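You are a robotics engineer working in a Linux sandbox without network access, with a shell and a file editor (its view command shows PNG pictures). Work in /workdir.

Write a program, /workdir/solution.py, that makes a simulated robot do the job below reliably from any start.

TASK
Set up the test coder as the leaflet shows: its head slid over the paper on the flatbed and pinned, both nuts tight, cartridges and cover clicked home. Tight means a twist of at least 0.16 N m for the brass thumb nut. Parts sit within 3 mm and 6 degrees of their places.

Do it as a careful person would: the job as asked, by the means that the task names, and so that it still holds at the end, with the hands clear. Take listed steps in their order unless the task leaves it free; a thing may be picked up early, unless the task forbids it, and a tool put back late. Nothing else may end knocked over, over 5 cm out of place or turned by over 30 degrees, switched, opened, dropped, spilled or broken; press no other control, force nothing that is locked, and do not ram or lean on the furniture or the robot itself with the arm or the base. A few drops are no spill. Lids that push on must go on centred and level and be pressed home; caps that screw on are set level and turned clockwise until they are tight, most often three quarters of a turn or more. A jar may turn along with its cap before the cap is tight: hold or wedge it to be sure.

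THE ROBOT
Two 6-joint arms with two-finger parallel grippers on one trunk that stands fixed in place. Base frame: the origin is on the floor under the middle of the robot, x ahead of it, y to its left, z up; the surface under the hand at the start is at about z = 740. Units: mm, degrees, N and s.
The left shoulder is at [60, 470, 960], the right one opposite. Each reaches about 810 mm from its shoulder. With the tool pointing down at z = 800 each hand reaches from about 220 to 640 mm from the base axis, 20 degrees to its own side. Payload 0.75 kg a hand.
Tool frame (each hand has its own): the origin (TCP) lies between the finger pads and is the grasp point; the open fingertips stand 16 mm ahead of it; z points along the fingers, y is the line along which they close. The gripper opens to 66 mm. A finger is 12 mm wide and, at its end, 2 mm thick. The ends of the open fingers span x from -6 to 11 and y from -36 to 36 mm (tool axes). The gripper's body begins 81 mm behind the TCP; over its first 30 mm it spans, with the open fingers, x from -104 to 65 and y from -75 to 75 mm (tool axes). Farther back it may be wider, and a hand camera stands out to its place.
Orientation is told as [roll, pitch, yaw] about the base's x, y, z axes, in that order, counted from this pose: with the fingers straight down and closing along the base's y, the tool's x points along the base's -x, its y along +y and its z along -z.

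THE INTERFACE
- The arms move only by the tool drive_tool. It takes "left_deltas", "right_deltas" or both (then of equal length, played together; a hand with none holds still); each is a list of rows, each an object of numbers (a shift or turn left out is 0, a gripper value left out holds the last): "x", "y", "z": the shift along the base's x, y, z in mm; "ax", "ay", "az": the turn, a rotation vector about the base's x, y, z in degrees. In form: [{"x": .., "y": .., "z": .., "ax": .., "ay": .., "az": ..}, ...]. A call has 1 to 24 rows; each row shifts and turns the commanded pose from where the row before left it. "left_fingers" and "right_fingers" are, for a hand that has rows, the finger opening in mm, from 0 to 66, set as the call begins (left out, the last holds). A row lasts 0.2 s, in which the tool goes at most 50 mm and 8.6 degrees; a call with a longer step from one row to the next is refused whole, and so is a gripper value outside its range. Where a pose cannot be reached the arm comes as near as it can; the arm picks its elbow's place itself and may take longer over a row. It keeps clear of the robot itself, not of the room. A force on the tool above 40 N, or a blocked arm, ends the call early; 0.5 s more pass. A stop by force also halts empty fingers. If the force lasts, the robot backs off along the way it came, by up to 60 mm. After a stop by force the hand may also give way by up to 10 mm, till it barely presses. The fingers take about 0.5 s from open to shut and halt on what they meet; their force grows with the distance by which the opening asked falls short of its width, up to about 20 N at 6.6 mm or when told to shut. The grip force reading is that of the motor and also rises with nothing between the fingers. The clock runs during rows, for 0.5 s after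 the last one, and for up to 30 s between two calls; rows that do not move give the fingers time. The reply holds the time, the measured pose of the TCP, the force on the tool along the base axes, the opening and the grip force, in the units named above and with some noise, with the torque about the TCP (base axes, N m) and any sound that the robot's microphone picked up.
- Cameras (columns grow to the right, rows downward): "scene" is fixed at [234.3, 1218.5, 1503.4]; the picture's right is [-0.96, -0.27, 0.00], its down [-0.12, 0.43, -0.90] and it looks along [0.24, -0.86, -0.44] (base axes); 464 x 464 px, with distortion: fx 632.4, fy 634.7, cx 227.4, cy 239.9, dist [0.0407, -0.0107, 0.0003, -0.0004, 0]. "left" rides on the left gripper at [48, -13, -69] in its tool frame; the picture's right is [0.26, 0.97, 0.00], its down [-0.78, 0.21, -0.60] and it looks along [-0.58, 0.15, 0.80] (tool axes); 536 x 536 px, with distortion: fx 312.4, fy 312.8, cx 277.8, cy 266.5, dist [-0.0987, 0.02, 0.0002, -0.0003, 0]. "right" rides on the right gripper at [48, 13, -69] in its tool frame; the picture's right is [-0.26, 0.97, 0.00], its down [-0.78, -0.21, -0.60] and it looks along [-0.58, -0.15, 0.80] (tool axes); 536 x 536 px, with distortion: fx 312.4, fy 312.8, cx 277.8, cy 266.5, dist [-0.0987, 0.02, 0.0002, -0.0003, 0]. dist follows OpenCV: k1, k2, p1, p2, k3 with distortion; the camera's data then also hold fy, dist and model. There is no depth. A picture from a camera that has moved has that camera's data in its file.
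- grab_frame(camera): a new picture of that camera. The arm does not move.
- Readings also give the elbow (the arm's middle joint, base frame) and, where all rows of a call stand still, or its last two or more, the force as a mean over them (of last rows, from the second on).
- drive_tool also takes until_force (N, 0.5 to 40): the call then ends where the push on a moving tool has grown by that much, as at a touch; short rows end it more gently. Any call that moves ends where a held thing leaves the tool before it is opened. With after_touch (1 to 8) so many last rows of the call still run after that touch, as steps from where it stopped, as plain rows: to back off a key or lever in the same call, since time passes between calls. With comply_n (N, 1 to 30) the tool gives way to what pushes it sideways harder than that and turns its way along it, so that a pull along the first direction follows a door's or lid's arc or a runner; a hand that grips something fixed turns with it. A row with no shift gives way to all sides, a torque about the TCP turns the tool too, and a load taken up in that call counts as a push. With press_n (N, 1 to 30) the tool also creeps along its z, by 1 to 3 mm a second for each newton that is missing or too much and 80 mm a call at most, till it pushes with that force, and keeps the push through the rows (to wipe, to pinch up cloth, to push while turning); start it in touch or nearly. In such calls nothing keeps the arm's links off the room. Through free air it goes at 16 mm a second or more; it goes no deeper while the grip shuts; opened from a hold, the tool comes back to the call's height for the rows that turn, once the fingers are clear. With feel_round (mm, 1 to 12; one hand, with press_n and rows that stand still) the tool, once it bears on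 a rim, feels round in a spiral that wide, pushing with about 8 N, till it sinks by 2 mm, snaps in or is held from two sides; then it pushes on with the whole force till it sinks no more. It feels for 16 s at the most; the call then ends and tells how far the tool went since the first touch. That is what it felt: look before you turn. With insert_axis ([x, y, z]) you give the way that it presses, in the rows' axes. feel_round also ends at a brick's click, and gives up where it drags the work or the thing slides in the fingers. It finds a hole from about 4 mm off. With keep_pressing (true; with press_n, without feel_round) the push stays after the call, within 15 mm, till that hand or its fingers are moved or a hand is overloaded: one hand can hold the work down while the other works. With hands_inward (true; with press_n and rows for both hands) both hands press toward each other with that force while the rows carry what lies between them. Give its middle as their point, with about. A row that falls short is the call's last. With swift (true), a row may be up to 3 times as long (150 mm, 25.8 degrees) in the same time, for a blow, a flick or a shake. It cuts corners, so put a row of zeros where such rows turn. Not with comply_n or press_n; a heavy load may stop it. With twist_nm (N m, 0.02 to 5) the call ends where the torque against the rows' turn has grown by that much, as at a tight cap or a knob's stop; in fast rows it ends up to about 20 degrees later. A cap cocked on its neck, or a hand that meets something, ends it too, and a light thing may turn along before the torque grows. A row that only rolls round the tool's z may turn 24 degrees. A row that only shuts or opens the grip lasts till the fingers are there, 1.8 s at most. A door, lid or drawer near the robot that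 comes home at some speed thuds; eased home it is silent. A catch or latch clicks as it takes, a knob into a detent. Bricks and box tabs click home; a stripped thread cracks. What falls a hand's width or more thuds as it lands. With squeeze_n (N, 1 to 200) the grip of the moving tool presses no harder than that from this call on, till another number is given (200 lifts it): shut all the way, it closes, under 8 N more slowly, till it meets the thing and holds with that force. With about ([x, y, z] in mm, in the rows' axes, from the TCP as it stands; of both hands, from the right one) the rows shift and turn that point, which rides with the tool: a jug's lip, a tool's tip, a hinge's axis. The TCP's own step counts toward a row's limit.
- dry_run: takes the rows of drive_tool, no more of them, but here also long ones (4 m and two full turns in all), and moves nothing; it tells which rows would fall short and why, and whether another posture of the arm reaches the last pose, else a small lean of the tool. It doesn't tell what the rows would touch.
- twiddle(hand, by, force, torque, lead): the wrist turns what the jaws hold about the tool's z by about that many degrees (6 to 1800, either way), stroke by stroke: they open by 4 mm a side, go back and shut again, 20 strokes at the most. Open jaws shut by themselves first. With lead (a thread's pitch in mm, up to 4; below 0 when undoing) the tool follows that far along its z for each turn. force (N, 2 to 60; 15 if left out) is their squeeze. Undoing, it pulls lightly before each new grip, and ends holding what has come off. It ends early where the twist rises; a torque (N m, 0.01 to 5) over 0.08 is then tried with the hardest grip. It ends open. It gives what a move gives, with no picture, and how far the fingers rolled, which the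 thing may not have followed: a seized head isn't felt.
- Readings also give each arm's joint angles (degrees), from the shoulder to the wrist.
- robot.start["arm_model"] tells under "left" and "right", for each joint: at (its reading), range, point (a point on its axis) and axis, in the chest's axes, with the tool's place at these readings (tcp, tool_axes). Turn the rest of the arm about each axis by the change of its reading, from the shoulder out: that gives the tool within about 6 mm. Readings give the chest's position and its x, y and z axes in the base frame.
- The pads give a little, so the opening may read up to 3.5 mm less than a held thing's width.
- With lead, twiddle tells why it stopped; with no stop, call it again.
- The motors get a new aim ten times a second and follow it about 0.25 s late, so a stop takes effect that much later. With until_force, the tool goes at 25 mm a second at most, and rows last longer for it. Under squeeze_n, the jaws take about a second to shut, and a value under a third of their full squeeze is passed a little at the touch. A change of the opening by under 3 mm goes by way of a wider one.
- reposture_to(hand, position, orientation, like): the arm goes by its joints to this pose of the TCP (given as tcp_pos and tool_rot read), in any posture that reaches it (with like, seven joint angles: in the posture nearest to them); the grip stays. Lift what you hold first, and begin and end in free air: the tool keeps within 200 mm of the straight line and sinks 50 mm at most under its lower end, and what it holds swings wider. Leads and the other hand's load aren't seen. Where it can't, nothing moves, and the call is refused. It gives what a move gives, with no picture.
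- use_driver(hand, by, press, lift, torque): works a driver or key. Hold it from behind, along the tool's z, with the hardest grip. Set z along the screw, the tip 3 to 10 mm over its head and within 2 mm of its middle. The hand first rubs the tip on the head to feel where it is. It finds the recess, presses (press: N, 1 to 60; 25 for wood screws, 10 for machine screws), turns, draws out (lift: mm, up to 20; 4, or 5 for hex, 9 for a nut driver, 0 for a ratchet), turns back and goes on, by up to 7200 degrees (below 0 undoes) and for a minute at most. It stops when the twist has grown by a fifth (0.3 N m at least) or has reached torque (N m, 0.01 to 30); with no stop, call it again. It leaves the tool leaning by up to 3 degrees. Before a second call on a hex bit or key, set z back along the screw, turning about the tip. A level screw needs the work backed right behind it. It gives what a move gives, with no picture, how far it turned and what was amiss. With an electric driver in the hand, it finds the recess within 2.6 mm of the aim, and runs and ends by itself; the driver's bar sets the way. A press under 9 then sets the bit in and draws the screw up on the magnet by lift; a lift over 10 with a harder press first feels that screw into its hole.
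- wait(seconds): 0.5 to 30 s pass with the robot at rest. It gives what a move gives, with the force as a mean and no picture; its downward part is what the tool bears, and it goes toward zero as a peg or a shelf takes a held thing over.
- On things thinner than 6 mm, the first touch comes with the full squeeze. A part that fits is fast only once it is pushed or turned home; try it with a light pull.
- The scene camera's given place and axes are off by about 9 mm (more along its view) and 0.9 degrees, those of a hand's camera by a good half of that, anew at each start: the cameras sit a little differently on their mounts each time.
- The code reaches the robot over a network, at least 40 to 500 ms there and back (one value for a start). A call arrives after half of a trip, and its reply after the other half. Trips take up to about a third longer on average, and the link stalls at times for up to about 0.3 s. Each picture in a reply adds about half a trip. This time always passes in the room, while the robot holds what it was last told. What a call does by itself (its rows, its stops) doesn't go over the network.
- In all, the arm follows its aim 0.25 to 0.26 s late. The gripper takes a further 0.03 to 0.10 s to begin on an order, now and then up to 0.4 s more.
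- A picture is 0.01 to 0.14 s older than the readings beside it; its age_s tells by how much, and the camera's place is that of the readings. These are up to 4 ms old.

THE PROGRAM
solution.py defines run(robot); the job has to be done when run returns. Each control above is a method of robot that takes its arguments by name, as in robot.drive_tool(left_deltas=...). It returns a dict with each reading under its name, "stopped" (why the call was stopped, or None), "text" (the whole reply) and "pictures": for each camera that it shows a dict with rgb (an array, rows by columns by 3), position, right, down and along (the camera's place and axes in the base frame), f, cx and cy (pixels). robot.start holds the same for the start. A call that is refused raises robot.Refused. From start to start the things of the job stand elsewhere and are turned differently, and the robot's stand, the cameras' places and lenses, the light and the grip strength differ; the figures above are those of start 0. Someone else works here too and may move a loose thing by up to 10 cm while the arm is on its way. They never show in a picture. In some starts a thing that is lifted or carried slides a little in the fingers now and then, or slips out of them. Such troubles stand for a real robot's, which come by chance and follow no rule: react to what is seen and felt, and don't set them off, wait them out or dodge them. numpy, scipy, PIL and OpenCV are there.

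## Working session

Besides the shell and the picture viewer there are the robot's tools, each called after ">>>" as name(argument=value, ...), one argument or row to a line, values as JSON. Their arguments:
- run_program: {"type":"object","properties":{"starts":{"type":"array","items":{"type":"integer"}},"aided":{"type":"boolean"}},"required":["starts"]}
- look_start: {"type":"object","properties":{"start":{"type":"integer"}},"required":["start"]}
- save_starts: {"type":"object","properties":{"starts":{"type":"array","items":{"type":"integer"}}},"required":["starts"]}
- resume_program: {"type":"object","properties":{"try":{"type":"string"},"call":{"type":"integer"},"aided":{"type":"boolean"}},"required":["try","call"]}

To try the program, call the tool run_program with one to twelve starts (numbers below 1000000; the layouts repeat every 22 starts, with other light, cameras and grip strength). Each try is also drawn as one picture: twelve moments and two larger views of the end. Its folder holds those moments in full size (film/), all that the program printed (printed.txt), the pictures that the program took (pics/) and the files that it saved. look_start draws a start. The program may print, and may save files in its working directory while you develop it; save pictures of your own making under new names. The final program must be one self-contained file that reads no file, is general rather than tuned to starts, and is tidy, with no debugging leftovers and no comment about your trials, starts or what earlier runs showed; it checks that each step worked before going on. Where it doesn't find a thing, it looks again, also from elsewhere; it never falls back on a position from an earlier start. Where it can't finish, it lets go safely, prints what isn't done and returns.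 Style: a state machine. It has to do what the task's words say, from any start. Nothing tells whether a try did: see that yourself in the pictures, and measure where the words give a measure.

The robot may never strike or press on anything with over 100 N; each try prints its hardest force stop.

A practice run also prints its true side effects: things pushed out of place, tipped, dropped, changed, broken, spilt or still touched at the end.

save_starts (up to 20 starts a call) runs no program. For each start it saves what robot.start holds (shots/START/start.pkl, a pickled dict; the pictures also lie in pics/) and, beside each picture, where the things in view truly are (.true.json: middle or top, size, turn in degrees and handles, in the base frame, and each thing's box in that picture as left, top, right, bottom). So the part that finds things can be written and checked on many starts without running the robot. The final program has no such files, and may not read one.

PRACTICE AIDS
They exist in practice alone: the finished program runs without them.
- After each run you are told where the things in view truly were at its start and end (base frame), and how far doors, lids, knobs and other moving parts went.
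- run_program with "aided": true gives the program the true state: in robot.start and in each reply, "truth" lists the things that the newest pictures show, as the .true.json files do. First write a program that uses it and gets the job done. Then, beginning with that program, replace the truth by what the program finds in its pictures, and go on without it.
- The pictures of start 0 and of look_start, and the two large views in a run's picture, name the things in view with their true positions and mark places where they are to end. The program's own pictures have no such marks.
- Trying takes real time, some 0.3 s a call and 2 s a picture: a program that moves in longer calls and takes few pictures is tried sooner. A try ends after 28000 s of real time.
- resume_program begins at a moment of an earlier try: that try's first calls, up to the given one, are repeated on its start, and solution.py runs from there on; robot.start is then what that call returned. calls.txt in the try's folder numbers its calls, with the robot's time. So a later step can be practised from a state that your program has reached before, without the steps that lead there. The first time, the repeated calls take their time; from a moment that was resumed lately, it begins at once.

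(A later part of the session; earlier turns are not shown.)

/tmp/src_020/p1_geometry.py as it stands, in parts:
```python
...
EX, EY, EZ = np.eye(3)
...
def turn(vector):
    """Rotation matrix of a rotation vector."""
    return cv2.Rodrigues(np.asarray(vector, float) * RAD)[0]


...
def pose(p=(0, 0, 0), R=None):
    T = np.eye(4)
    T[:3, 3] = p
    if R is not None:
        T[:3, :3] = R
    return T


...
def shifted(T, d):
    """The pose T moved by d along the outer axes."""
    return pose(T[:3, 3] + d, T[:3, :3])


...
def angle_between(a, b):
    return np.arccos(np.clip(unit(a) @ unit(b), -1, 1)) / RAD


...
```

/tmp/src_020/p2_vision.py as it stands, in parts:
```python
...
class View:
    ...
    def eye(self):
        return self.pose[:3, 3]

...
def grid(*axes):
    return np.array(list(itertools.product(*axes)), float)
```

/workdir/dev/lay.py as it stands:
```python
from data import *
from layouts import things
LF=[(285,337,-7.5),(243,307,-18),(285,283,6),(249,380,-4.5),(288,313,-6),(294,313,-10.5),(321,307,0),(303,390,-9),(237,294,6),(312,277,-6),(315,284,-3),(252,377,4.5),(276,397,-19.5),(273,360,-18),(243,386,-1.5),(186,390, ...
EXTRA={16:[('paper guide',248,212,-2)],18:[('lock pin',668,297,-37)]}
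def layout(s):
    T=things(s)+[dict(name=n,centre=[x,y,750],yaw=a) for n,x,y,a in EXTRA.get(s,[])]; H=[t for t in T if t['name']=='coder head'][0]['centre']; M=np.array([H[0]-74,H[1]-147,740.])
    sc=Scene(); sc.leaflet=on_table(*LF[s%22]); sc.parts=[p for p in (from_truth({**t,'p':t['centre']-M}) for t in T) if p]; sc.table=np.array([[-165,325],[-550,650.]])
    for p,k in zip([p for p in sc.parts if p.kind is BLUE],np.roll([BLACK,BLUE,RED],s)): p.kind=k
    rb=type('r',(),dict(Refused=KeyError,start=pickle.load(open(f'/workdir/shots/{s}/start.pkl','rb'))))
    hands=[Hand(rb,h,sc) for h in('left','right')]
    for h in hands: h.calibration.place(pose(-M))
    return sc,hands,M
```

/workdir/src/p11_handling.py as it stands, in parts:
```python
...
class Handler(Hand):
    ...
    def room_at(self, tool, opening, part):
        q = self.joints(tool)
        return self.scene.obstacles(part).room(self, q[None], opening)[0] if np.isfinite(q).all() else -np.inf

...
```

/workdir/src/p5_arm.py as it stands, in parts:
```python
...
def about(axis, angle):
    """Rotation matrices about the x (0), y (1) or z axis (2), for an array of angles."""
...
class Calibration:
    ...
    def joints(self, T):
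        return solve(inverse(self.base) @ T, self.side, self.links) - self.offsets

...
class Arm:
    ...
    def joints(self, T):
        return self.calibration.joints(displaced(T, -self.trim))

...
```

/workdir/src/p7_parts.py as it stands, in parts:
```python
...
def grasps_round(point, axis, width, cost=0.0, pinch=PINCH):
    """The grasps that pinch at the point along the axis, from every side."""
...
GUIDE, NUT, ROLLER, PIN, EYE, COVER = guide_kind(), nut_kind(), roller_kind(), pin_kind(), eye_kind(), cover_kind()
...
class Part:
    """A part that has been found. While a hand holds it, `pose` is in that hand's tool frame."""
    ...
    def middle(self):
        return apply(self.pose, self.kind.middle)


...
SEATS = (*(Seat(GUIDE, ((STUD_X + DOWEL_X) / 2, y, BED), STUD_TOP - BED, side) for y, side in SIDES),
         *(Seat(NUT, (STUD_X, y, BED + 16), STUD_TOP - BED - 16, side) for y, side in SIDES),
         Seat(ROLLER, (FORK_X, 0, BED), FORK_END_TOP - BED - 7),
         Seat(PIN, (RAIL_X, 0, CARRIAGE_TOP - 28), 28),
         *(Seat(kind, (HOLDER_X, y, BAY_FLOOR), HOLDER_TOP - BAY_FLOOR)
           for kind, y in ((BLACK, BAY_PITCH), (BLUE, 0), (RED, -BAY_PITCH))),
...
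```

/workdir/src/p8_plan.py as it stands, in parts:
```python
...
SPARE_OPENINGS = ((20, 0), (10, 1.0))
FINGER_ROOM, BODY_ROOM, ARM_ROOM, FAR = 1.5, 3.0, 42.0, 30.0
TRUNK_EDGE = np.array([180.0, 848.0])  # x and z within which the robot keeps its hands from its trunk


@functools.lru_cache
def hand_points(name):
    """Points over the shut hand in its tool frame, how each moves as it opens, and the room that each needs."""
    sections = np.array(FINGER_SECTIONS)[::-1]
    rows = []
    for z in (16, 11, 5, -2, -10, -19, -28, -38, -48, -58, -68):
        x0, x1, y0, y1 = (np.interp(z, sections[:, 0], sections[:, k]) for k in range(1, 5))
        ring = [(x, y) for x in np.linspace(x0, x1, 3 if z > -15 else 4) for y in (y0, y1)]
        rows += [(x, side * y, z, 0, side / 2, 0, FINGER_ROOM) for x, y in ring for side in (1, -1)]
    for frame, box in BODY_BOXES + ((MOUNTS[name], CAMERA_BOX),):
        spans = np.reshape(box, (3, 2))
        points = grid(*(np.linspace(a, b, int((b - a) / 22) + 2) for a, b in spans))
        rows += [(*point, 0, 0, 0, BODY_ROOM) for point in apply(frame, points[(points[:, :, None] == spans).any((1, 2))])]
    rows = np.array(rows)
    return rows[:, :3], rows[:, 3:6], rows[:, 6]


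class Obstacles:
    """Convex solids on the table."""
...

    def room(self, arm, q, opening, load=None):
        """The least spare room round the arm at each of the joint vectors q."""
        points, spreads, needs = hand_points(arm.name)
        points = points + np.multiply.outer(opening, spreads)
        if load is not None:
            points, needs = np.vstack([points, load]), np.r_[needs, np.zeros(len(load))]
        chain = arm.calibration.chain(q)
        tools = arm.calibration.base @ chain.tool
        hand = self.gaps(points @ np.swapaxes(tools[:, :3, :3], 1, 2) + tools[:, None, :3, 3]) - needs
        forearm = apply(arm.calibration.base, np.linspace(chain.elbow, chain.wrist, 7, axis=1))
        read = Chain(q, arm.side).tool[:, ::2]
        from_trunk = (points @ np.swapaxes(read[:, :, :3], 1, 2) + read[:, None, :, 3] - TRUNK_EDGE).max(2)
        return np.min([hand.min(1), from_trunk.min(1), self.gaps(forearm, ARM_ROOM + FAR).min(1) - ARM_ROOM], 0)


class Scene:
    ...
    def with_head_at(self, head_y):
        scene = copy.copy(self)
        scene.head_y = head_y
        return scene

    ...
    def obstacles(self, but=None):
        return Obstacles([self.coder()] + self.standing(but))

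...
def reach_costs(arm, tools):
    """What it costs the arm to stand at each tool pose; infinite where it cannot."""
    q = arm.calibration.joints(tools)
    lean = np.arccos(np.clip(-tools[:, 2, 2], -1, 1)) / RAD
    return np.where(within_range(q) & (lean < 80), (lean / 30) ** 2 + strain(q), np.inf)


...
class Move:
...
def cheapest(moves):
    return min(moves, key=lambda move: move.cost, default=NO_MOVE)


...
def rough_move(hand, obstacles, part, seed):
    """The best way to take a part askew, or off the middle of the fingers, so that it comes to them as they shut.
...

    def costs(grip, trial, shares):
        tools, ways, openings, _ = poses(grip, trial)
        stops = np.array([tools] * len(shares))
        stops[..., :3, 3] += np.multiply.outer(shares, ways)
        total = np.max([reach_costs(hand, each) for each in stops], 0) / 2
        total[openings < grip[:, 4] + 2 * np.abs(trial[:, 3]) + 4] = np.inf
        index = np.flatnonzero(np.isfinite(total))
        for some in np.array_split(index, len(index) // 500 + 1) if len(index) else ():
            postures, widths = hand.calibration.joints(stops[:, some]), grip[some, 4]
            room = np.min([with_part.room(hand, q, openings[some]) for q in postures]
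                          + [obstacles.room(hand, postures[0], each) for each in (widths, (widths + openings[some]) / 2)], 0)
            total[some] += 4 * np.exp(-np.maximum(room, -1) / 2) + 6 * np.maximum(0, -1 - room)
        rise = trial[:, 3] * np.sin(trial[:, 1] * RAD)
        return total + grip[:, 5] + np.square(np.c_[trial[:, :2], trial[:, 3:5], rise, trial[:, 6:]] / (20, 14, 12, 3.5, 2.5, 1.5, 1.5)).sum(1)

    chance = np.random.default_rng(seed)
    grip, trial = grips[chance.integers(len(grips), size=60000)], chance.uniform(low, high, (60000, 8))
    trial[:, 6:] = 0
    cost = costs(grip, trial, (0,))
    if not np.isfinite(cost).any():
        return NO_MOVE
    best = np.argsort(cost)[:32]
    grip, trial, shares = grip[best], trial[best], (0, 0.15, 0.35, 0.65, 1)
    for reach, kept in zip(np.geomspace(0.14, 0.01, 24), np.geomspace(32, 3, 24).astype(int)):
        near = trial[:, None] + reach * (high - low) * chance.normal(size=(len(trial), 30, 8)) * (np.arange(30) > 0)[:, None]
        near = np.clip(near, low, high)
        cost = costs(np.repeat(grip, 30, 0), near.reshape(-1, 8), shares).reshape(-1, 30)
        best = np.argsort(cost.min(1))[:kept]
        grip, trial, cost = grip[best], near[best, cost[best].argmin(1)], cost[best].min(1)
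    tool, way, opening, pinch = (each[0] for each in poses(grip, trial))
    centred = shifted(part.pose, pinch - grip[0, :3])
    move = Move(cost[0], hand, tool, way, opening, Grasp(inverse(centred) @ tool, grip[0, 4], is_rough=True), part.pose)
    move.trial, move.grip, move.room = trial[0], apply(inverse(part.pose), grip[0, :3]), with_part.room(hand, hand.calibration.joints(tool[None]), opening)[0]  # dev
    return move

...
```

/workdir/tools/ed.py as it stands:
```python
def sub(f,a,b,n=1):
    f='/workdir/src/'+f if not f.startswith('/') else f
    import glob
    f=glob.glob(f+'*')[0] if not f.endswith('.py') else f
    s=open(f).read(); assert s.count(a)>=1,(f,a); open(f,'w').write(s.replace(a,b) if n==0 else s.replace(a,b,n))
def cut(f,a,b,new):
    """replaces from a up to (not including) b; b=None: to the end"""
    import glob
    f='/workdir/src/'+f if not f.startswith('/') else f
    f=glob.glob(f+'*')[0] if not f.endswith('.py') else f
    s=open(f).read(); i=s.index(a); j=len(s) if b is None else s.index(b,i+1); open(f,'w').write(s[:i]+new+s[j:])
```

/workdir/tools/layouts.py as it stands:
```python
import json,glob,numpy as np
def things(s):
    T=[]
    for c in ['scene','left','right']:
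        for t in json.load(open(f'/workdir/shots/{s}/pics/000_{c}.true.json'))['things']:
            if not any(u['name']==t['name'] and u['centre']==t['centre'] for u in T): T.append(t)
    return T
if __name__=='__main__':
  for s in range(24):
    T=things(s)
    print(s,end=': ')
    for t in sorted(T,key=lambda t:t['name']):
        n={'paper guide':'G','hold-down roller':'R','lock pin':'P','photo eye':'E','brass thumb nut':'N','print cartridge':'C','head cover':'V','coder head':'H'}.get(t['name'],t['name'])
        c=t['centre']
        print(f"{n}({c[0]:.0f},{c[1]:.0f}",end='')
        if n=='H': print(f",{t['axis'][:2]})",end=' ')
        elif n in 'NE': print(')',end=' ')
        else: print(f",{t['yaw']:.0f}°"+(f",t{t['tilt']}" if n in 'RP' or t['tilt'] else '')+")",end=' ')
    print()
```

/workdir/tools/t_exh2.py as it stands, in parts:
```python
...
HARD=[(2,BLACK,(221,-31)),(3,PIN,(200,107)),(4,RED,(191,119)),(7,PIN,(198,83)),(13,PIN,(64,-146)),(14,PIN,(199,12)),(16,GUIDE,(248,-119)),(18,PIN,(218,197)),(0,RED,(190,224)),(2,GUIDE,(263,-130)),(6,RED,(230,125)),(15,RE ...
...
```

```bash
cd /workdir; for f in runs/02[1-6]_*/say.txt; do awk -v f=$(basename $(dirname $f)) '/FETCH/{fe=$0; m=""} /pick miss/{m=$0} /shut/{ if (fe ~ /rough/) {sub(/^\[[0-9]+\] FETCH /,"",fe); sub(/ *\[[^[]*$/,"",fe); sub(/^\[[0-9]+\] +pick /,"",m); print f, fe, "|", m, "|", $3; fe=""} }' $f; done | cut -c1-200; cat src/p9_find.py | sed -n 1,140p
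```

```text
024_start44 red cartridge left cost 13.0 3.0 rough width 20.0 lean 42 [191.2 224.5  29.9] | miss3 [0.6 0.1 1. ] tight [-12.1   5.8   2.6] | 18.7
024_start58 lock pin right cost 19.7 9.7 rough width 20.0 lean 19 [200.   12.7  10. ] | miss4 [ 2.7  5.8 17.5] [-12.   -7.2   8.3] | 0.3
024_start58 lock pin right cost 19.1 9.1 rough width 20.0 lean 20 [200.5  13.3  10. ] | miss3 [ 0.3  0.5 -1.1] tight [-8.4 -6.3  1.9] | 18.4
025_start46 paper guide right cost 13.9 3.9 rough width 22.0 lean 43 [ 264.2 -130.1    8.1] | miss4 [-1.7  1.1 -1.3] [10.9  3.8 -4.5] | 20.8
025_start46 red cartridge right cost 12.8 2.8 rough width 40.0 lean 42 [221.6 -31.3  29.9] | miss4 [-0.1  2.4  3.4] [12.1  6.9 -3.7] | 39.7
025_start47 lock pin right cost 16.0 6.0 rough width 20.0 lean 25 [200.7 107.3   9.9] | miss4 [ 0.4 -0.2  1.1] [0.7 0.1 2.2] | 18.5
025_start50 red cartridge left cost 12.2 2.2 rough width 20.0 lean 44 [231.3 125.2  29.9] | miss3 [ 0.1  1.  -1.9]  [-5.   2.9  2.1] | 19.2
025_start57 lock pin right cost 15.3 5.3 rough width 8.0 lean 7 [  64.7 -145.4    9.9] | miss3 [-0.2  0.4 -0.6] tight [1.8 1.  1.8] | 6.6
025_start57 cover left cost 10.4 0.4 rough width 49.0 lean 7 [149.3 340.5  25.2] | miss3 [-2.5  0.8 -3.4]  [-8.1  3.8  2.2] | 48.7
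025_start60 cover left cost 10.9 0.9 rough width 49.0 lean 22 [255.3  23.2  25.2] | miss4 [-0.9  0.2 -2.8] [ 3.9 -1.1  1.3] | 49.7
025_start61 lock pin right cost 11.7 1.7 rough width 20.0 lean 19 [   6.7 -155.3    9.9] | miss3 [-1.  -0.1 -1.4]  [ 0.  -0.4  2.7] | 18.8
025_start62 lock pin left cost 13.0 3.0 rough width 20.0 lean 14 [218.9 197.2   9.9] | miss3 [ 0.2 -0.4 -0.8] tight [-14.1   5.4   2.8] | 18.2
026_start51 lock pin left cost 22.8 12.8 rough width 8.0 lean 38 [198.9  84.7   9.9] | miss4 [ 3.6 -1.5 11.5] [-6.2  3.5  1.3] | 0.0
026_start51 lock pin left cost 23.7 13.7 rough width 8.0 lean 40 [195.   82.4   9.8] | miss3 [0.6 0.1 0.6] tight [0.  0.  4.4] | 6.5
026_start60 cover left cost 10.9 0.9 rough width 49.0 lean 21 [255.3  23.3  25.1] | miss3 [-0.7 -0.3 -3.6]  [ 4.4 -0.4  1.3] | 49.8
026_start66 red cartridge left cost 12.8 2.8 rough width 20.0 lean 44 [190.7 224.4  30. ] | miss3 [-1.5  0.4 -3.1]  [-3.7  1.6  2.3] | 19.0
026_start68 paper guide right cost 14.0 4.0 rough width 22.0 lean 42 [ 264.2 -130.4    8.1] | miss3 [-0.3 -0.2  0.4] tight [ 8.   2.8 -3.7] | 21.1
026_start68 red cartridge right cost 12.8 2.8 rough width 40.0 lean 42 [221.8 -31.4  30. ] | miss4 [-0.6  0.4  0.1] [-4.8 -2.9  2. ] | 42.8
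026_start69 lock pin right cost 17.2 7.2 rough width 20.0 lean 25 [200.4 107.8   9.8] | miss4 [ 0.1 -0.7 -1.4] [7.  5.  7.1] | 18.3
026_start72 red cartridge left cost 12.2 2.2 rough width 20.0 lean 43 [231.1 125.2  30. ] | miss4 [ 0.   1.5 -1.5] [-4.2  3.5  2.2] | 19.4
026_start73 lock pin left cost 22.4 12.4 rough width 8.0 lean 37 [198.6  83.5   9.9] | miss3 [-0.2  1.9 -0.1] tight [-11.1   7.5   5.6] | 6.6
from p8_plan import *  # local
# ---------------------------------------------------------------------------------------------
# Finding loose parts: colour tells where to look, and the edges tell what lies there.
# ---------------------------------------------------------------------------------------------

# For each colour, as seen against the table's: the hue, how far it may stray, the least strength.
HUES = {"green": (158, 32, 0.2), "red": (-5, 22, 0.3), "orange": (47, 18, 0.28), "yellow": (86, 24, 0.22),
        "blue": (243, 25, 0.36)}
CELL = 5.0
RESTING, TUMBLED = (8, 8, 0.5, 0.4, 0.4, 15), (8, 8, 8, 12, 12, 12)


def ramp(x):
    return np.clip(x + 0.5, 0, 1)


def colour_match(view, pixels, colour):
    """How much the pixels look like this colour, from 0 to 1."""
    tones = np.log(view.sample(view.tones, pixels[None])[0]) - view.table_tone
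    a, b = tones[:, 0] - tones[:, 1], tones[:, 1] - tones[:, 2]
    if colour == "dark":
        unlike_table = np.maximum(ramp((-0.05 - b) / 0.05), ramp((-0.6 - tones.mean(1)) / 0.2))
        return unlike_table * ramp((0.33 - np.hypot(a, b)) / 0.1)
    if colour == "black":
        return ramp((-0.5 - tones.mean(1)) / 0.6) * ramp((0.33 - np.hypot(a, b)) / 0.1)
    if colour == "table":
        return ramp((0.06 - np.hypot(a, b)) / 0.03) * ramp((tones.mean(1) + 0.5) / 0.1)
    hue, stray, least = HUES[colour]
    off = np.abs((np.arctan2(b, a) / RAD - hue + 180) % 360 - 180)
    return ramp((np.hypot(a, b) - least) / 0.12) * ramp((stray - off) / 8)


def seen_points(view, X, solids):
    """The indices and pixels of those points that the view shows."""
    pixels = view.project(X)
    index = np.flatnonzero(view.shows(pixels))
    index = index[~hidden(view.eye, X[index], solids)]
    return index, pixels[index]


def table_tone(views, X, solids):
    """The colour that the views mostly show at the points X."""
    pixels = [(view, seen_points(view, X, solids)[1]) for view in views]
    return np.log(np.median(np.vstack([view.sample(view.tones, p[None])[0] for view, p in pixels if len(p)]), 0))


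def colour_map(views, colour, solids, X):
    """How much of the colour the views show at the points X, and how well these are seen."""
    count, total = np.zeros(len(X)), np.zeros(len(X))
    for view in views:
        index, pixels = seen_points(view, X, solids)
        if len(index):
            weight = (300 / np.linalg.norm(X[index] - view.eye, axis=1)) ** 2
            count[index] += weight
            total[index] += weight * colour_match(view, pixels, colour)
    return total / np.maximum(count, 1e-6), count


def table_extent(views, scene, area):
    """The spans in x and y of the table's top, within the area."""
    xs, ys = (np.arange(low, high, CELL) for low, high in area)
    bare, _ = colour_map(views, "table", scene.coder().solids + scene.solids(), grid(xs, ys, [1]))
    bare = cv2.morphologyEx((bare > 0.5).astype(np.uint8).reshape(len(xs), -1), cv2.MORPH_OPEN, np.ones((5, 5)))
    _, labels, stats, _ = cv2.connectedComponentsWithStats(bare)
    large = np.flatnonzero(stats[1:, cv2.CC_STAT_AREA] > 0.3 * stats[1:, cv2.CC_STAT_AREA].max(initial=1)) + 1
    rows, columns = np.nonzero(np.isin(labels, large))
    return np.array([np.percentile(xs[rows], (0.2, 99.8)), np.percentile(ys[columns], (0.2, 99.8))]) if len(rows) else area


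def colour_spots(views, colour, solids, area, heights, size):
    """The places in the area, at these heights over the ground, where most views show a spot of the colour."""
    xs, ys = (np.arange(low, high, CELL) for low, high in area)
    cells = grid(xs, ys, [0])
    on_coder = grow(((ground(cells) > 0) | on_rack(cells)).reshape(len(xs), -1), 1)
    found, spots = [], []
    for height in heights:
        X = cells + np.outer(ground(cells) + height, EZ)
        amount, count = (each.reshape(on_coder.shape) for each in colour_map(views, colour, solids, X))
        seen = 1.0 * (count > 0) * (~on_coder if colour == "dark" else 1)
        inner, outer = (cv2.GaussianBlur(amount ** 2 * seen, (0, 0), s) / (cv2.GaussianBlur(seen, (0, 0), s) + 0.1)
                        for s in (size / CELL, 3 * size / CELL))
        peaks = (inner - 0.7 * outer) * seen
        tops = np.flatnonzero((peaks == cv2.dilate(peaks, np.ones((7, 7)))) & (peaks > 0.03))
        found += [(peaks.flat[k], X[k]) for k in tops]
    for _, X in sorted(found, key=lambda spot: -spot[0]):
        if all(np.linalg.norm((X - other)[:2]) > 11 for other in spots):
            spots.append(X)
    return spots


def views_of(views, place, solids, most=4):
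    """The nearest views that show this place."""
    X = place + np.array([(0, 0, 0), (12, 0, 4), (-12, 0, 4), (0, 12, 4), (0, -12, 4)])
    merits = [len(seen_points(view, X, solids)[0]) ** 2 / np.linalg.norm(view.eye - place) for view in views]
    return [views[k] for k in np.argsort(merits)[::-1][:most] if merits[k] > 0]


def in_the_way(views, place, radius, solids):
    """Those of the solids that may hide something round the place from one of the views."""
    if not solids:
        return []
    X = np.vstack([np.linspace(place, view.eye, int(np.linalg.norm(place - view.eye) / 15) + 2) for view in views])
    planes, starts = stacked(solids)
    gaps = np.maximum.reduceat(planes[:, :3] @ X.T + planes[:, 3:], starts).min(1)
    return [solid for solid, gap in zip(solids, gaps) if gap < radius + 8]


def cover_of(views, points, colour, solids):
    """How much of these points has the colour, in each view that shows enough of them."""
    seen = [(view, seen_points(view, points, solids)[1]) for view in views]
    return [np.minimum(1, 1.3 * colour_match(view, pixels, colour)).mean()
            for view, pixels in seen if len(pixels) > 0.4 * len(points)]


def likeness(views, kind, fit, solids):
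    """How much the views look as if the fitted part were there, from 0 to 1."""
    coloured = max(cover_of(views, apply(fit.pose, kind.insides[0]), kind.colour, solids), default=0)
    bare = np.mean([np.mean(cover_of(views, apply(fit.pose, points), "table", solids) or 0) for points in kind.insides])
    return fit.share * min(1, 0.5 + coloured / 0.6) * (1 - 0.5 * bare) * fit.expected / (fit.expected + 3)


def fit_part(views, kind, T, solids, reaches=(6, 4, 3, 2), spread=RESTING):
    fit = fit_shape(views, kind.shape, T, spread, reaches, pose(apply(T, kind.middle)), solids)
    fit.likeness = likeness(views, kind, fit, solids)
    return fit


def skin_gaps(kind, T, solids):
    """How far points on a part's skin would lie from the solids and the table."""
    skin = apply(T, kind.skin)
    return np.minimum(clearance(skin, solids), skin[:, 2])


def right_way_round(views, kind, fit, solids):
    """The fit, or that of the part's double if the views bear that out better."""
    def merit(each):
        whites = []
        for view in views if kind.lettering is not None else ():
            _, pixels = seen_points(view, apply(each.pose, kind.lettering), solids + kind.shape.at(each.pose).solids)
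            whites += list(np.log(view.sample(view.tones, pixels[None])[0].min(1))) if len(pixels) else []
```

```bash
cd /workdir; PYTHONPATH=tools python3 - <<'E'
from ed import *
sub('p8_','''def hand_points(name):
    """Points over the shut hand in its tool frame, how each moves as it opens, and the room that each needs."""''','''def hand_points(name, pitch=22):
    """Points over the shut hand in its tool frame, how each moves as it opens, and the room that each needs."""''')
sub('p8_','int((b - a) / 22) + 2','int((b - a) / pitch) + 2')
sub('p8_','''    def room(self, arm, q, opening, load=None):
        """The least spare room round the arm at each of the joint vectors q."""
        points, spreads, needs = hand_points(arm.name)''','''    def room(self, arm, q, opening, load=None, pitch=22):
        """The least spare room round the arm at each of the joint vectors q."""
        points, spreads, needs = hand_points(arm.name, pitch)''')
E
cd tools; cat > t_dense.py <<'E'
import sys; sys.path.insert(0,'/workdir/dev')
from t_exh2 import *
import p8_plan
orig=Obstacles.room
for a in sys.argv[1:]:
    s,k,xy=HARD[int(a)]
    sc,hands,M=layout(s); p=min(sc.parts,key=lambda p:np.linalg.norm(p.middle[:2]-xy))
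    sc.head_y=0 if p.kind is not GUIDE else 145.3; ob=sc.obstacles(p)
    if s==13: sc.head_y=0
    for pitch in (22,9):
        Obstacles.room=lambda self,arm,q,o,load=None,pitch_=None,P=pitch: orig(self,arm,q,o,load,P if len(q)<1000 and np.ndim(o)>0 and FINE[0] else 22)
        FINE=[True]
        t=time.process_time(); m=cheapest([rough_move(h,ob,p,0) for h in hands]); t=time.process_time()-t
        h=m.hand; q=h.calibration.joints(np.array([shifted(m.tool,f*m.way) for f in (0,.1,.2,.35,.5,.75,1)]))
        print('L',s,p.kind.name,'pitch',pitch,'cost %.1f'%m.cost,h.name[0],m.grip,m.trial,'true room',orig(ob,h,q,m.opening,None,3),'cpu %.0f'%t,flush=True)
E
(timeout 570 python3 t_dense.py 1 3 5 7 > /tmp/d1.txt 2>&1 &); timeout 570 python3 t_dense.py 0 4 6 8 10 11 > /tmp/d2.txt 2>&1; cat /tmp/d1.txt /tmp/d2.txt | cut -c1-230
```

```text
L 3 lock pin pitch 22 cost 5.6 r [ 0.   0.  38.5] [-10.9  10.8 -25.   -1.1   3.3   9.5   0.2   0. ] true room [-1.9 -0.6  1.2  2.8  3.8  5.5  7.2] cpu 13
L 3 lock pin pitch 9 cost 6.6 r [ 0.   0.  38.5] [-18.4   3.1 -22.1 -15.8   2.6  44.    0.2  -0.3] true room [1.5 1.5 2.3 3.4 4.5 6.3 8.1] cpu 35
L 7 lock pin pitch 22 cost 12.4 l [0. 0. 9.] [  7.2 -17.8 -33.3   1.5   3.1  10.4   0.6   0.6] true room [-3.1 -0.6  0.   0.6  0.2  5.1 10.4] cpu 9
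L 7 lock pin pitch 9 cost 13.4 l [0. 0. 9.] [ 10.5 -17.1 -32.2   3.7   3.5  14.2   0.7   0.7] true room [-0.6 -1.2 -0.2 -0.6  0.1  5.8 11.5] cpu 22
L 14 lock pin pitch 22 cost 18.5 r [ 0.  0. 44.] [22.  27.  -8.7  0.3  3.4  6.1  0.  -0.3] true room [-1.4 -1.3 -1.2 -1.  -0.8 -0.5  3.8] cpu 11
L 14 lock pin pitch 9 cost 19.5 r [ 0.  0. 44.] [21.9 25.3 -8.7 -1.8  4.  10.1  0.  -0.2] true room [-1.6 -1.5 -1.3 -1.1 -0.9 -0.6  5. ] cpu 32
L 18 lock pin pitch 22 cost 3.2 l [ 0.   0.  38.5] [-22.8  -2.  -13.7   1.9   1.9  19.7  -0.   -0. ] true room [ 1.6  1.5  1.4  3.   3.9  5.6 13.1] cpu 14
L 18 lock pin pitch 9 cost 3.2 l [ 0.   0.  38.5] [-24.6  -0.9 -15.4   2.9   2.1  24.8  -0.    0.3] true room [0.8 1.6 2.  3.1 4.9 5.6 7.5] cpu 38
L 2 black cartridge pitch 22 cost 2.8 r [-0.  0. 46.] [  6.6  13.4 -39.9  -1.2   1.5  41.6   0.1  -0.2] true room [1.3 3.5 5.9 8.2 8.7 8.5 8.2] cpu 14
L 2 black cartridge pitch 9 cost 3.1 r [-0.  0. 46.] [  7.1  15.  -41.6  -0.9   0.5  22.1   0.   -0.1] true room [2.5 4.2 6.8 7.4 7.4 7.6 8. ] cpu 36
L 13 lock pin pitch 22 cost 5.1 r [-0.  0. 16.] [ 1.2  7.4 -4.2 -1.6  1.3  9.4  0.  -0.1] true room [ 2.   2.5  3.8  5.6  7.9 16.2 18.9] cpu 18
L 13 lock pin pitch 9 cost 5.1 r [-0.  0. 16.] [ 1.2  7.4 -4.2 -1.6  1.3  9.4  0.  -0.1] true room [ 2.   2.5  3.8  5.6  7.9 16.2 18.9] cpu 59
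L 16 paper guide pitch 22 cost 4.1 l [ 0.  -0.  12.5] [  3.8   0.2 -49.3   2.4   0.9  36.7   0.4   0.1] true room [ 1.5  4.1  3.6  2.5  7.3 13.1 12.5] cpu 6
L 16 paper guide pitch 9 cost 4.2 l [ 0.  -0.  12.5] [  3.8   0.3 -47.9   2.    0.6  36.1   0.4   0.2] true room [ 3.   3.9  3.7  3.9  9.  12.5 12. ] cpu 20
L 0 red cartridge pitch 22 cost 3.4 l [ 0.  0. 46.] [-19.3 -10.4 -42.6  -0.8   1.6  20.9  -0.    0. ] true room [1.7 3.8 3.9 4.2 4.4 5.7 5.8] cpu 9
L 0 red cartridge pitch 9 cost 3.3 l [ 0.  0. 46.] [-22.3  -9.  -43.    0.8   0.6  28.6   0.1   0.1] true room [3.  4.3 4.5 4.9 5.3 5.9 6.5] cpu 29
L 6 red cartridge pitch 22 cost 2.4 l [ 0.  0. 46.] [ 11.1  -6.4 -43.3   5.    0.   29.4   0.    0.1] true room [ 1.1  2.5  4.3  8.8 14.1 14.5 14.8] cpu 8
L 6 red cartridge pitch 9 cost 2.7 l [ 0.  0. 46.] [ 13.8 -10.2 -41.8   0.8   0.9  35.2   0.    0.2] true room [ 4.2  5.6  8.7 10.2 10.5 11.  11.5] cpu 23
L 15 red cartridge pitch 22 cost 3.6 l [-0.  0. 46.] [-10.9  12.4  25.4  -3.6   2.1  39.1   0.1   0.2] true room [-1.2  0.8  2.9  4.8  7.6 16.  21.3] cpu 14
L 15 red cartridge pitch 9 cost 3.9 l [-0.  0. 54.] [ 11.5  -4.7 -39.    4.8   1.1  24.5  -0.3   0.1] true room [ 3.9  6.4  8.8  9.   8.3  7.  13.1] cpu 38
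```

```bash
cd /workdir; PYTHONPATH=tools python3 - <<'E'
from ed import *
sub('p8_','''FINGER_ROOM, BODY_ROOM, ARM_ROOM, FAR = 1.5, 3.0, 42.0, 30.0
''','''FINGER_ROOM, BODY_ROOM, ARM_ROOM, FAR = 1.5, 3.0, 42.0, 30.0
COARSE, FINE = 22, 9  # the pitch of the points that stand for the hand's body
''')
sub('p8_','def hand_points(name, pitch=22)','def hand_points(name, pitch=COARSE)')
sub('p8_','load=None, pitch=22)','load=None, pitch=COARSE)')
sub('p8_','def costs(grip, trial, shares):','def costs(grip, trial, shares, pitch):')
sub('p8_','with_part.room(hand, q, openings[some]) for q','with_part.room(hand, q, openings[some], None, pitch) for q')
sub('p8_','cost = costs(grip, trial, (0,))','cost = costs(grip, trial, (0,), COARSE)')
sub('p8_','near.reshape(-1, 8), shares).reshape','near.reshape(-1, 8), shares, FINE).reshape')
sub('p11_','.room(self, q[None], opening)[0] if','.room(self, q[None], opening, None, FINE)[0] if')
E
cd tools; cat > t_rake2.py <<'E'
import sys; sys.path.insert(0,'/workdir/dev')
from lay import *
sc,hands,M=layout(4)
p=min(sc.parts,key=lambda p:np.linalg.norm(p.middle[:2]-(191,119)))
sc.parts=[x for x in sc.parts if x.kind not in (GUIDE,NUT,ROLLER)]
for s in SEATS[:4]:
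    x=Part(s.kind,s.pose); x.seat=s; sc.parts.append(x)
h=hands[0]; H=float(sys.argv[1]); lo=float(sys.argv[2])
G=[(yg,g) for yg in (44,) for g in grasps_round(np.array((0,yg,10.)),EX,22) if -0.9<g.pose[2,2]<-0.3 and g.pose[1,2]<0]
for yg,g in G:
    out=[]
    for hy in (145.3,40):
        ob=sc.with_head_at(hy).obstacles()
        O=grid(np.arange(lo,21,5),np.arange(-20,26,5),np.arange(0,360,5))
        R=about(0,O[:,0])@about(1,O[:,1])@about(2,O[:,2])@turn((90,0,0))
        tot=np.zeros(len(O)); rm=np.full(len(O),30.)
        for y in (88,110,135,160):
            T=np.tile(np.eye(4),(len(O),1,1)); T[:,:3,:3]=R; T[:,:3,3]=np.array((191,y,H))-R@(0,-60.5,11)
            tools=T@g.pose; c=reach_costs(h,tools); tot=np.maximum(tot,c); ok=np.flatnonzero(np.isfinite(tot))
            if len(ok): rm[ok]=np.minimum(rm[ok],ob.room(h,h.calibration.joints(tools[ok]),22,None,9))
            if y==88: q0=h.calibration.joints(tools)
        sco=tot+8*np.exp(-np.maximum(rm,-20)/6); k=np.argmin(sco)
        out.append('head %3.0f cost %.1f room %.1f %s q %s'%(hy,tot[k],rm[k],O[k],q0[k].round(0)))
    print(h.name[0],yg,'alpha %.0f'%angle_between(g.pose[:3,2],-EY),'cam %+.0f'%np.sign(-g.pose[1,0]),'|',' | '.join(out),flush=True)
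E
(timeout 500 python3 t_rake2.py 10 -10 > /tmp/d1.txt 2>&1 &); timeout 500 python3 t_rake2.py 10 0 | cut -c1-220; sleep 15; echo; cut -c1-220 /tmp/d1.txt
```

```text
l 44 alpha 23 cam -1 | head 145 cost inf room 30.0 [  0. -20.   0.] q [50. nan nan nan nan nan] | head  40 cost inf room 30.0 [  0. -20.   0.] q [50. nan nan nan nan nan]
l 44 alpha 23 cam +1 | head 145 cost inf room 30.0 [  0. -20.   0.] q [49. nan nan nan nan nan] | head  40 cost inf room 30.0 [  0. -20.   0.] q [49. nan nan nan nan nan]
l 44 alpha 30 cam -1 | head 145 cost 3.5 room -4.7 [  0. -20. 250.] q [  49.   65.   35.  -39.   44. -133.] | head  40 cost 4.7 room 3.3 [  0. -15. 215.] q [ 41.  66.  28.  -2.  46. 164.]
l 44 alpha 30 cam +1 | head 145 cost 2.7 room -5.3 [  0. -20. 215.] q [ 43.  60.  41.  -9.  35. -12.] | head  40 cost 3.0 room -2.9 [  0. -20. 240.] q [ 47.  62.  39. -33.  39.  33.]
l 44 alpha 38 cam -1 | head 145 cost 2.7 room -5.3 [  0. -15. 205.] q [ 39.  61.  40.  15.  35. 140.] | head  40 cost 4.3 room 4.7 [  0. -10. 220.] q [ 40.  64.  33.   2.  38. 167.]
l 44 alpha 38 cam +1 | head 145 cost 3.9 room -2.5 [  0. -10. 230.] q [ 42.  65.  31. -10.  39.   6.] | head  40 cost 3.8 room 7.9 [  0. -10. 225.] q [41. 65. 31. -4. 39. -4.]
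l 44 alpha 45 cam -1 | head 145 cost 3.8 room -1.3 [  0.  -5. 240.] q [  43.   64.   35.  -21.   35. -155.] | head  40 cost 3.8 room 5.8 [  0.  -5. 240.] q [  43.   64.   35.  -21.   35. -155.]
l 44 alpha 45 cam +1 | head 145 cost 4.0 room -1.5 [  0.  -5. 220.] q [ 39.  65.  32.  10.  35. -19.] | head  40 cost 4.4 room 5.1 [  0.  -5. 240.] q [ 43.  66.  31. -20.  36.  23.]
l 44 alpha 52 cam -1 | head 145 cost 4.5 room 1.3 [  0.   0. 245.] q [  44.   66.   33.  -28.   33. -145.] | head  40 cost 5.4 room 7.6 [  0.   0. 240.] q [  42.   64.   36.  -21.   29. -154.]
l 44 alpha 52 cam +1 | head 145 cost 4.6 room -2.2 [  0.  -5. 250.] q [ 46.  64.  38. -47.  32.  56.] | head  40 cost 5.1 room 3.7 [  0.   0. 240.] q [ 42.  65.  34. -19.  31.  24.]
l 44 alpha 60 cam -1 | head 145 cost 5.5 room -5.0 [  5.   0. 245.] q [  46.   67.   34.  -42.   30. -134.] | head  40 cost 5.5 room -0.2 [  0.   0. 250.] q [  46.   65.   40.  -53.   28. -117.]
l 44 alpha 60 cam +1 | head 145 cost 6.1 room -4.0 [  0. -10. 260.] q [ 51.  67.  42. -81.  39.  93.] | head  40 cost 6.7 room 0.5 [  0.  -5. 245.] q [ 45.  61.  51. -74.  20.  80.]

l 44 alpha 23 cam -1 | head 145 cost 3.5 room -0.7 [-10. -15. 255.] q [  44.   65.   30.  -19.   49. -141.] | head  40 cost 2.9 room 7.9 [-10. -15. 250.] q [  44.   63.   33.  -17.   46. -147.]
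l 44 alpha 23 cam +1 | head 145 cost 3.6 room 0.0 [-10. -15. 250.] q [ 43.  65.  29. -16.  48.  32.] | head  40 cost 3.1 room 8.5 [-10. -15. 245.] q [ 43.  64.  32. -14.  46.  26.]
l 44 alpha 30 cam -1 | head 145 cost 3.3 room 1.7 [-10. -10. 255.] q [  44.   64.   32.  -20.   45. -139.] | head  40 cost 2.5 room 10.5 [-10. -10. 245.] q [  42.   61.   39.  -13.   38. -153.]
l 44 alpha 30 cam +1 | head 145 cost 3.2 room 3.5 [-10. -10. 250.] q [ 43.  64.  33. -16.  43.  33.] | head  40 cost 2.7 room 9.4 [-10. -10. 240.] q [41. 61. 38. -8. 38. 17.]
l 44 alpha 38 cam -1 | head 145 cost 2.9 room 3.3 [-10.  -5. 250.] q [  42.   62.   38.  -18.   36. -145.] | head  40 cost 2.9 room 10.1 [-10.  -5. 250.] q [  42.   62.   38.  -18.   36. -145.]
l 44 alpha 38 cam +1 | head 145 cost 4.5 room 4.6 [ -5.  -5. 230.] q [39. 66. 28.  1. 41. -1.] | head  40 cost 3.2 room 9.0 [-10.  -5. 250.] q [ 42.  63.  35. -17.  38.  34.]
l 44 alpha 45 cam -1 | head 145 cost 3.5 room 5.1 [-10.   0. 255.] q [  42.   64.   35.  -23.   37. -135.] | head  40 cost 3.5 room 10.3 [-10.   0. 255.] q [  42.   64.   35.  -23.   37. -135.]
l 44 alpha 45 cam +1 | head 145 cost 4.7 room 0.6 [ -5.   0. 240.] q [40. 66. 29. -8. 37. 16.] | head  40 cost 4.1 room 11.0 [-10.   0. 255.] q [ 42.  65.  32. -22.  38.  43.]
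l 44 alpha 52 cam -1 | head 145 cost 4.2 room 7.0 [-10.   5. 255.] q [  42.   65.   35.  -26.   33. -132.] | head  40 cost 4.2 room 12.6 [-10.   5. 255.] q [  42.   65.   35.  -26.   33. -132.]
l 44 alpha 52 cam +1 | head 145 cost 4.6 room -2.2 [  0.  -5. 250.] q [ 46.  64.  38. -47.  32.  56.] | head  40 cost 4.5 room 6.4 [-10.   5. 255.] q [ 42.  66.  32. -24.  35.  46.]
l 44 alpha 60 cam -1 | head 145 cost 5.0 room 0.9 [ -5.   5. 255.] q [  44.   67.   34.  -42.   32. -121.] | head  40 cost 5.2 room 4.9 [-10.  10. 255.] q [  42.   66.   34.  -29.   30. -129.]
l 44 alpha 60 cam +1 | head 145 cost 5.8 room -3.0 [-10.   5. 210.] q [ 30.  67.  39.  72.  34. -74.] | head  40 cost 5.3 room 1.1 [-10.  10. 255.] q [ 41.  67.  31. -27.  32.  49.]
```

```bash
cd /workdir/tools; sed -i 's/for yg in (44,)/for yg in (47,)/; s/-0.9<g.pose\[2,2\]<-0.3/-0.88<g.pose[2,2]<-0.55/' t_rake2.py; (timeout 500 python3 t_rake2.py 6 -5 > /tmp/d1.txt 2>&1 &); timeout 500 python3 t_rake2.py 6 0 | cut -c1-220; sleep 8; echo; cut -c1-220 /tmp/d1.txt; sed -n 140,263p ../src/p9_find.py
```

```text
l 47 alpha 38 cam -1 | head 145 cost 3.0 room -5.1 [  0. -15. 210.] q [ 40.  60.  43.  10.  31. 149.] | head  40 cost 4.2 room 5.1 [  0. -10. 220.] q [ 40.  64.  34.   2.  38. 167.]
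l 47 alpha 38 cam +1 | head 145 cost 3.8 room -3.5 [  0. -10. 230.] q [ 42.  65.  31. -10.  39.   6.] | head  40 cost 4.0 room 7.8 [  0. -10. 220.] q [ 40.  65.  30.   1.  40. -13.]
l 47 alpha 45 cam -1 | head 145 cost 3.6 room -2.2 [  0.  -5. 220.] q [ 38.  64.  36.  11.  33. 160.] | head  40 cost 3.8 room 5.8 [  0.  -5. 240.] q [  43.   64.   35.  -21.   34. -155.]
l 47 alpha 45 cam +1 | head 145 cost 3.9 room -2.5 [  0.  -5. 220.] q [ 39.  65.  32.  10.  35. -19.] | head  40 cost 4.3 room 5.1 [  0.  -5. 240.] q [ 43.  66.  31. -20.  36.  24.]
l 47 alpha 52 cam -1 | head 145 cost 4.5 room 0.3 [  0.   0. 245.] q [  44.   66.   33.  -28.   33. -144.] | head  40 cost 5.4 room 7.6 [  0.   0. 240.] q [  42.   64.   36.  -21.   29. -154.]
l 47 alpha 52 cam +1 | head 145 cost 4.6 room -2.6 [  0.  -5. 250.] q [ 46.  65.  38. -47.  32.  56.] | head  40 cost 5.1 room 2.7 [  0.   0. 240.] q [ 42.  65.  34. -19.  31.  25.]
l 47 alpha 60 cam -1 | head 145 cost 5.5 room -5.0 [  0.   0. 250.] q [  46.   65.   40.  -53.   28. -117.] | head  40 cost 5.5 room -0.2 [  0.   0. 250.] q [  46.   65.   40.  -53.   28. -117.]
l 47 alpha 60 cam +1 | head 145 cost 5.0 room -3.8 [  0.  -5. 255.] q [ 48.  65.  42. -70.  33.  81.] | head  40 cost 5.5 room -1.0 [  0.   0. 250.] q [ 46.  65.  38. -51.  29.  61.]

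l 47 alpha 38 cam -1 | head 145 cost 4.2 room 3.0 [ -5.  -5. 240.] q [  42.   65.   30.  -10.   41. -162.] | head  40 cost 4.2 room 11.8 [ -5.  -5. 240.] q [  42.   65.   30.  -10.   41. -162.]
l 47 alpha 38 cam +1 | head 145 cost 4.4 room 3.6 [ -5.  -5. 230.] q [39. 66. 29.  1. 41. -1.] | head  40 cost 3.5 room 7.5 [ -5. -10. 245.] q [ 44.  62.  40. -26.  34.  35.]
l 47 alpha 45 cam -1 | head 145 cost 4.5 room 4.4 [ -5.   0. 245.] q [  42.   66.   30.  -15.   38. -154.] | head  40 cost 4.5 room 12.0 [ -5.   0. 245.] q [  42.   66.   30.  -15.   38. -154.]
l 47 alpha 45 cam +1 | head 145 cost 4.4 room 0.6 [ -5.  -5. 255.] q [ 45.  66.  32. -35.  39.  51.] | head  40 cost 3.9 room 7.4 [ -5.  -5. 250.] q [ 44.  63.  38. -32.  34.  45.]
l 47 alpha 52 cam -1 | head 145 cost 4.6 room 5.6 [ -5.   5. 245.] q [  41.   66.   31.  -15.   33. -152.] | head  40 cost 4.6 room 12.4 [ -5.   5. 245.] q [  41.   66.   31.  -15.   33. -152.]
l 47 alpha 52 cam +1 | head 145 cost 4.6 room -2.6 [  0.  -5. 250.] q [ 46.  65.  38. -47.  32.  56.] | head  40 cost 6.0 room 5.8 [ -5.  -5. 250.] q [ 45.  60.  48. -54.  25.  67.]
l 47 alpha 60 cam -1 | head 145 cost 5.1 room -0.1 [ -5.   5. 255.] q [  44.   67.   34.  -42.   32. -121.] | head  40 cost 5.1 room 4.6 [ -5.   5. 255.] q [  44.   67.   34.  -42.   32. -121.]
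l 47 alpha 60 cam +1 | head 145 cost 5.0 room -3.8 [  0.  -5. 255.] q [ 48.  65.  42. -70.  33.  81.] | head  40 cost 5.2 room 0.9 [ -5.   0. 255.] q [ 46.  64.  43. -60.  28.  76.]
            whites += list(np.log(view.sample(view.tones, pixels[None])[0].min(1))) if len(pixels) else []
        buried = (skin_gaps(kind, each.pose, solids) < -3).sum()
        return each.evidence + 4 * each.pose[2, 2] - 3 * buried + 100 * np.mean(whites or 0)

    if kind.double is None or kind.lettering is not None and fit.pose[2, 2] > 0.9:
        return fit
    double, sight = fit.pose @ kind.double, apply(fit.pose, kind.middle) - views[0].eye
    drop = apply(fit.pose, kind.points)[:, 2].min() - apply(double, kind.points)[:, 2].min()
    return max(fit, fit_part(views, kind, shifted(double, sight * drop / min(sight[2], -1)), solids), key=merit)


def fit_seated(views, seat, place, solids):
    """The fit of a part that is in its seat or stuck on its way in, and how much too high it stands."""
    kind, frame = seat.kind, pose(apply(place, seat.kind.middle))
    fits = [fit_shape(views, kind.shape, raised(place, h), (0.7, 0.7, 3, 2, 2, 1), (5, 3, 2), raised(frame, h), solids)
            for h in np.arange(0, seat.lead + 4, 4)]
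    fit = likeliest(fits)
    fit = fit if fit.evidence > fits[0].evidence + 0.1 * fits[0].expected else fits[0]
    return fit, (apply(fit.pose, kind.points) - apply(place, kind.points))[:, 2].max()


def best_guesses(view, kind, poses, solids, count=1, blur=1.3):
    """The poses, each shifted sideways to where it meets the most edges in the view; best first."""
    scale = np.linalg.norm(poses[0][:3, 3] - view.eye) / view.focal[0]
    reach, guesses = 0.5 * kind.radius + 2, []
    moves = grid(*[np.arange(-reach, reach, 1.4 * blur * scale)] * 2, [0], [0], [0], [0])
    for T in poses:
        trace = Trace(view, kind.shape.at(T), solids)
        if (trace.weight > 0.2).sum() > 8:
            for move, merit in zip(*best_moves(trace, np.eye(4), moves, count, int(1.5 * reach / scale), blur)):
                guesses.append((merit / np.sqrt(trace.weight.sum()), shifted(T, move[:3])))
    return [T for _, T in sorted(guesses, key=lambda guess: -guess[0])]


def fit_at_spot(views, kind, stance, spot, solids):
    """The best fit of a part in this stance whose body lies about the spot."""
    view, body = views[0], apply(stance, kind.insides[0].mean(0))
    centre = view.on_level(view.project(spot), ground(spot) + body[2])[0] if len(views) == 1 else spot
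    upright = abs(stance[2, 2]) > 0.9
    span = 1 if kind.is_round and upright else 180 if kind in (GUIDE, NUT, ROLLER) or len(kind.twins) == 2 and upright else 360
    poses = [on_table(*centre[:2], heading, ground(spot)) @ shifted(stance, -body * (1, 1, 0)) for heading in range(0, span, 12)]
    guesses = best_guesses(view, kind, poses, solids, 1 if span > 1 else 3)
    unlike = [T for T in guesses if np.linalg.norm(difference(T, guesses[0])[3:]) > span / 3]
    fits = [fit_part(views, kind, T, solids) for T in guesses[:2 if unlike else 3] + unlike[:2]]
    return right_way_round(views, kind, max(fits, key=lambda fit: fit.likeness), solids) if fits else None


def fit_tumbled(views, kind, spot, solids):
    """The best fit of a part whose body lies about the spot, turned in any way."""
    turns = Rotation.random(300 if kind.is_round or kind is ROLLER else 1200, random_state=0).as_matrix()
    poses = [pose(spot - R @ kind.insides[0].mean(0), R) for R in turns]
    guesses = best_guesses(views[0], kind, poses, solids, blur=2.5)
    fits = [fit_part(views, kind, T, solids, (12, 9, 6, 4), TUMBLED) for T in guesses[:30]]
    fits = [fit_part(views, kind, fit.pose, solids, spread=TUMBLED) for fit in sorted(fits, key=lambda fit: -fit.likeness)[:6]]
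    fits = [fit for fit in fits if fit.expected > 40 and -3 < np.percentile(skin_gaps(kind, fit.pose, solids), 5) < 4]
    return right_way_round(views, kind, max(fits, key=lambda fit: fit.likeness), solids) if fits else None


def find_parts(views, scene, area, witnesses=1, least=0.62):
    """Adds to the scene those of the missing parts that so many of the views show at rest within the area."""
    def missing(colour):
        return [kind for kind in STOCK if kind.colour == colour and sum(part.kind is kind for part in scene.parts) < STOCK[kind]]

    def is_taken(place):
        return clearance(place[None], scene.solids())[0] < 3

    def accept(fit, kind):
        is_free = not is_taken(apply(fit.pose, kind.middle)) and (skin_gaps(kind, fit.pose, coder) < -3).mean() < 0.15
        if is_free and kind in missing(kind.colour):
            scene.parts.append(Part(kind, fit.pose))
            scene.parts[-1].fit = fit  # dev

    coder = scene.coder().solids
    for colour in filter(missing, KEYS):
        heights = (9, 34) if colour in ("yellow", "red", "blue") else (9,)
        spots = colour_spots(views, colour, coder + scene.solids(), area, heights, 8 if colour == "dark" else 6)
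        doubtful = []
        for stances in (slice(0, 1), slice(1, None)):
            for spot in spots[:10 if stances.start == 0 else 4]:
                near = views_of(views, spot, coder + scene.solids()) if missing(colour) and not is_taken(spot) else []
                if len(near) >= witnesses:
                    solids = in_the_way(near, spot, 70, coder + scene.solids())
                    fits = [(fit_at_spot(near, kind, stance, spot, solids), kind)
                            for kind in missing(colour) for stance in kind.stances[stances]]
                    fit, kind = max(fits, key=lambda each: each[0].likeness if each[0] else 0, default=(None, None))
                    if fit and fit.likeness > 0.76:
                        accept(fit, kind)
                    elif fit and fit.likeness > least:
                        doubtful.append((fit, kind))
        for fit, kind in sorted(doubtful, key=lambda each: -each[0].likeness):
            accept(fit, kind)


def find_tumbled(views, scene, kind, area):
    """Adds to the scene a part that has fallen onto the coder, or leans on something."""
    everything, fits = scene.coder().solids + scene.solids(), []
    known = sum(scene.standing(), scene.placed_head())
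    views = [view.seen_from(view.pose) for view in views]
    for view in views:
        view.blind = view.blind | grow(view.outline_mask(known), 2)
    for spot in colour_spots(views, "black" if kind.colour == "dark" else kind.colour, everything, area,
                             (9, 20, 32, 46), max(6, kind.radius / 5))[:4]:
        near = views_of(views, spot, everything)
        if len(near) > 1:
            fits.append(fit_tumbled(near, kind, spot, in_the_way(near, spot, 70, everything)))
            fit = fits[-1]; say('   tumbled', spot, fit and ('%.2f %.2f %.0f' % (fit.likeness, fit.share, fit.expected), to_vector(fit.pose)))  # dev
    fit = max(filter(None, fits), key=lambda fit: fit.likeness, default=None)
    if fit and fit.likeness > 0.6:
        scene.parts.append(Part(kind, rolled_level(fit.pose) if kind is ROLLER else fit.pose))


def rolled_level(T):
    """A roller's pose, turned about its axle so that the axis of its grip is level."""
    axle = T @ pose(ROLLER.middle)
    return axle @ spin(np.arctan2(T[2, 0], T[2, 2]) / RAD, EY) @ pose(-ROLLER.middle)


def find_lodged(views, scene, seat):
    """Adds to the scene a missing part that has fallen into its seat, or part of the way in."""
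    if sum(part.kind is seat.kind for part in scene.parts) < STOCK[seat.kind] and scene.part_in(seat) is None:
        fit, _ = fit_seated(views, seat, scene.place_of(seat), scene.coder().solids + scene.solids())
        if fit.share > 0.62 and fit.expected > 30:
            scene.parts.append(Part(seat.kind, fit.pose))
            scene.parts[-1].is_lodged = True
```

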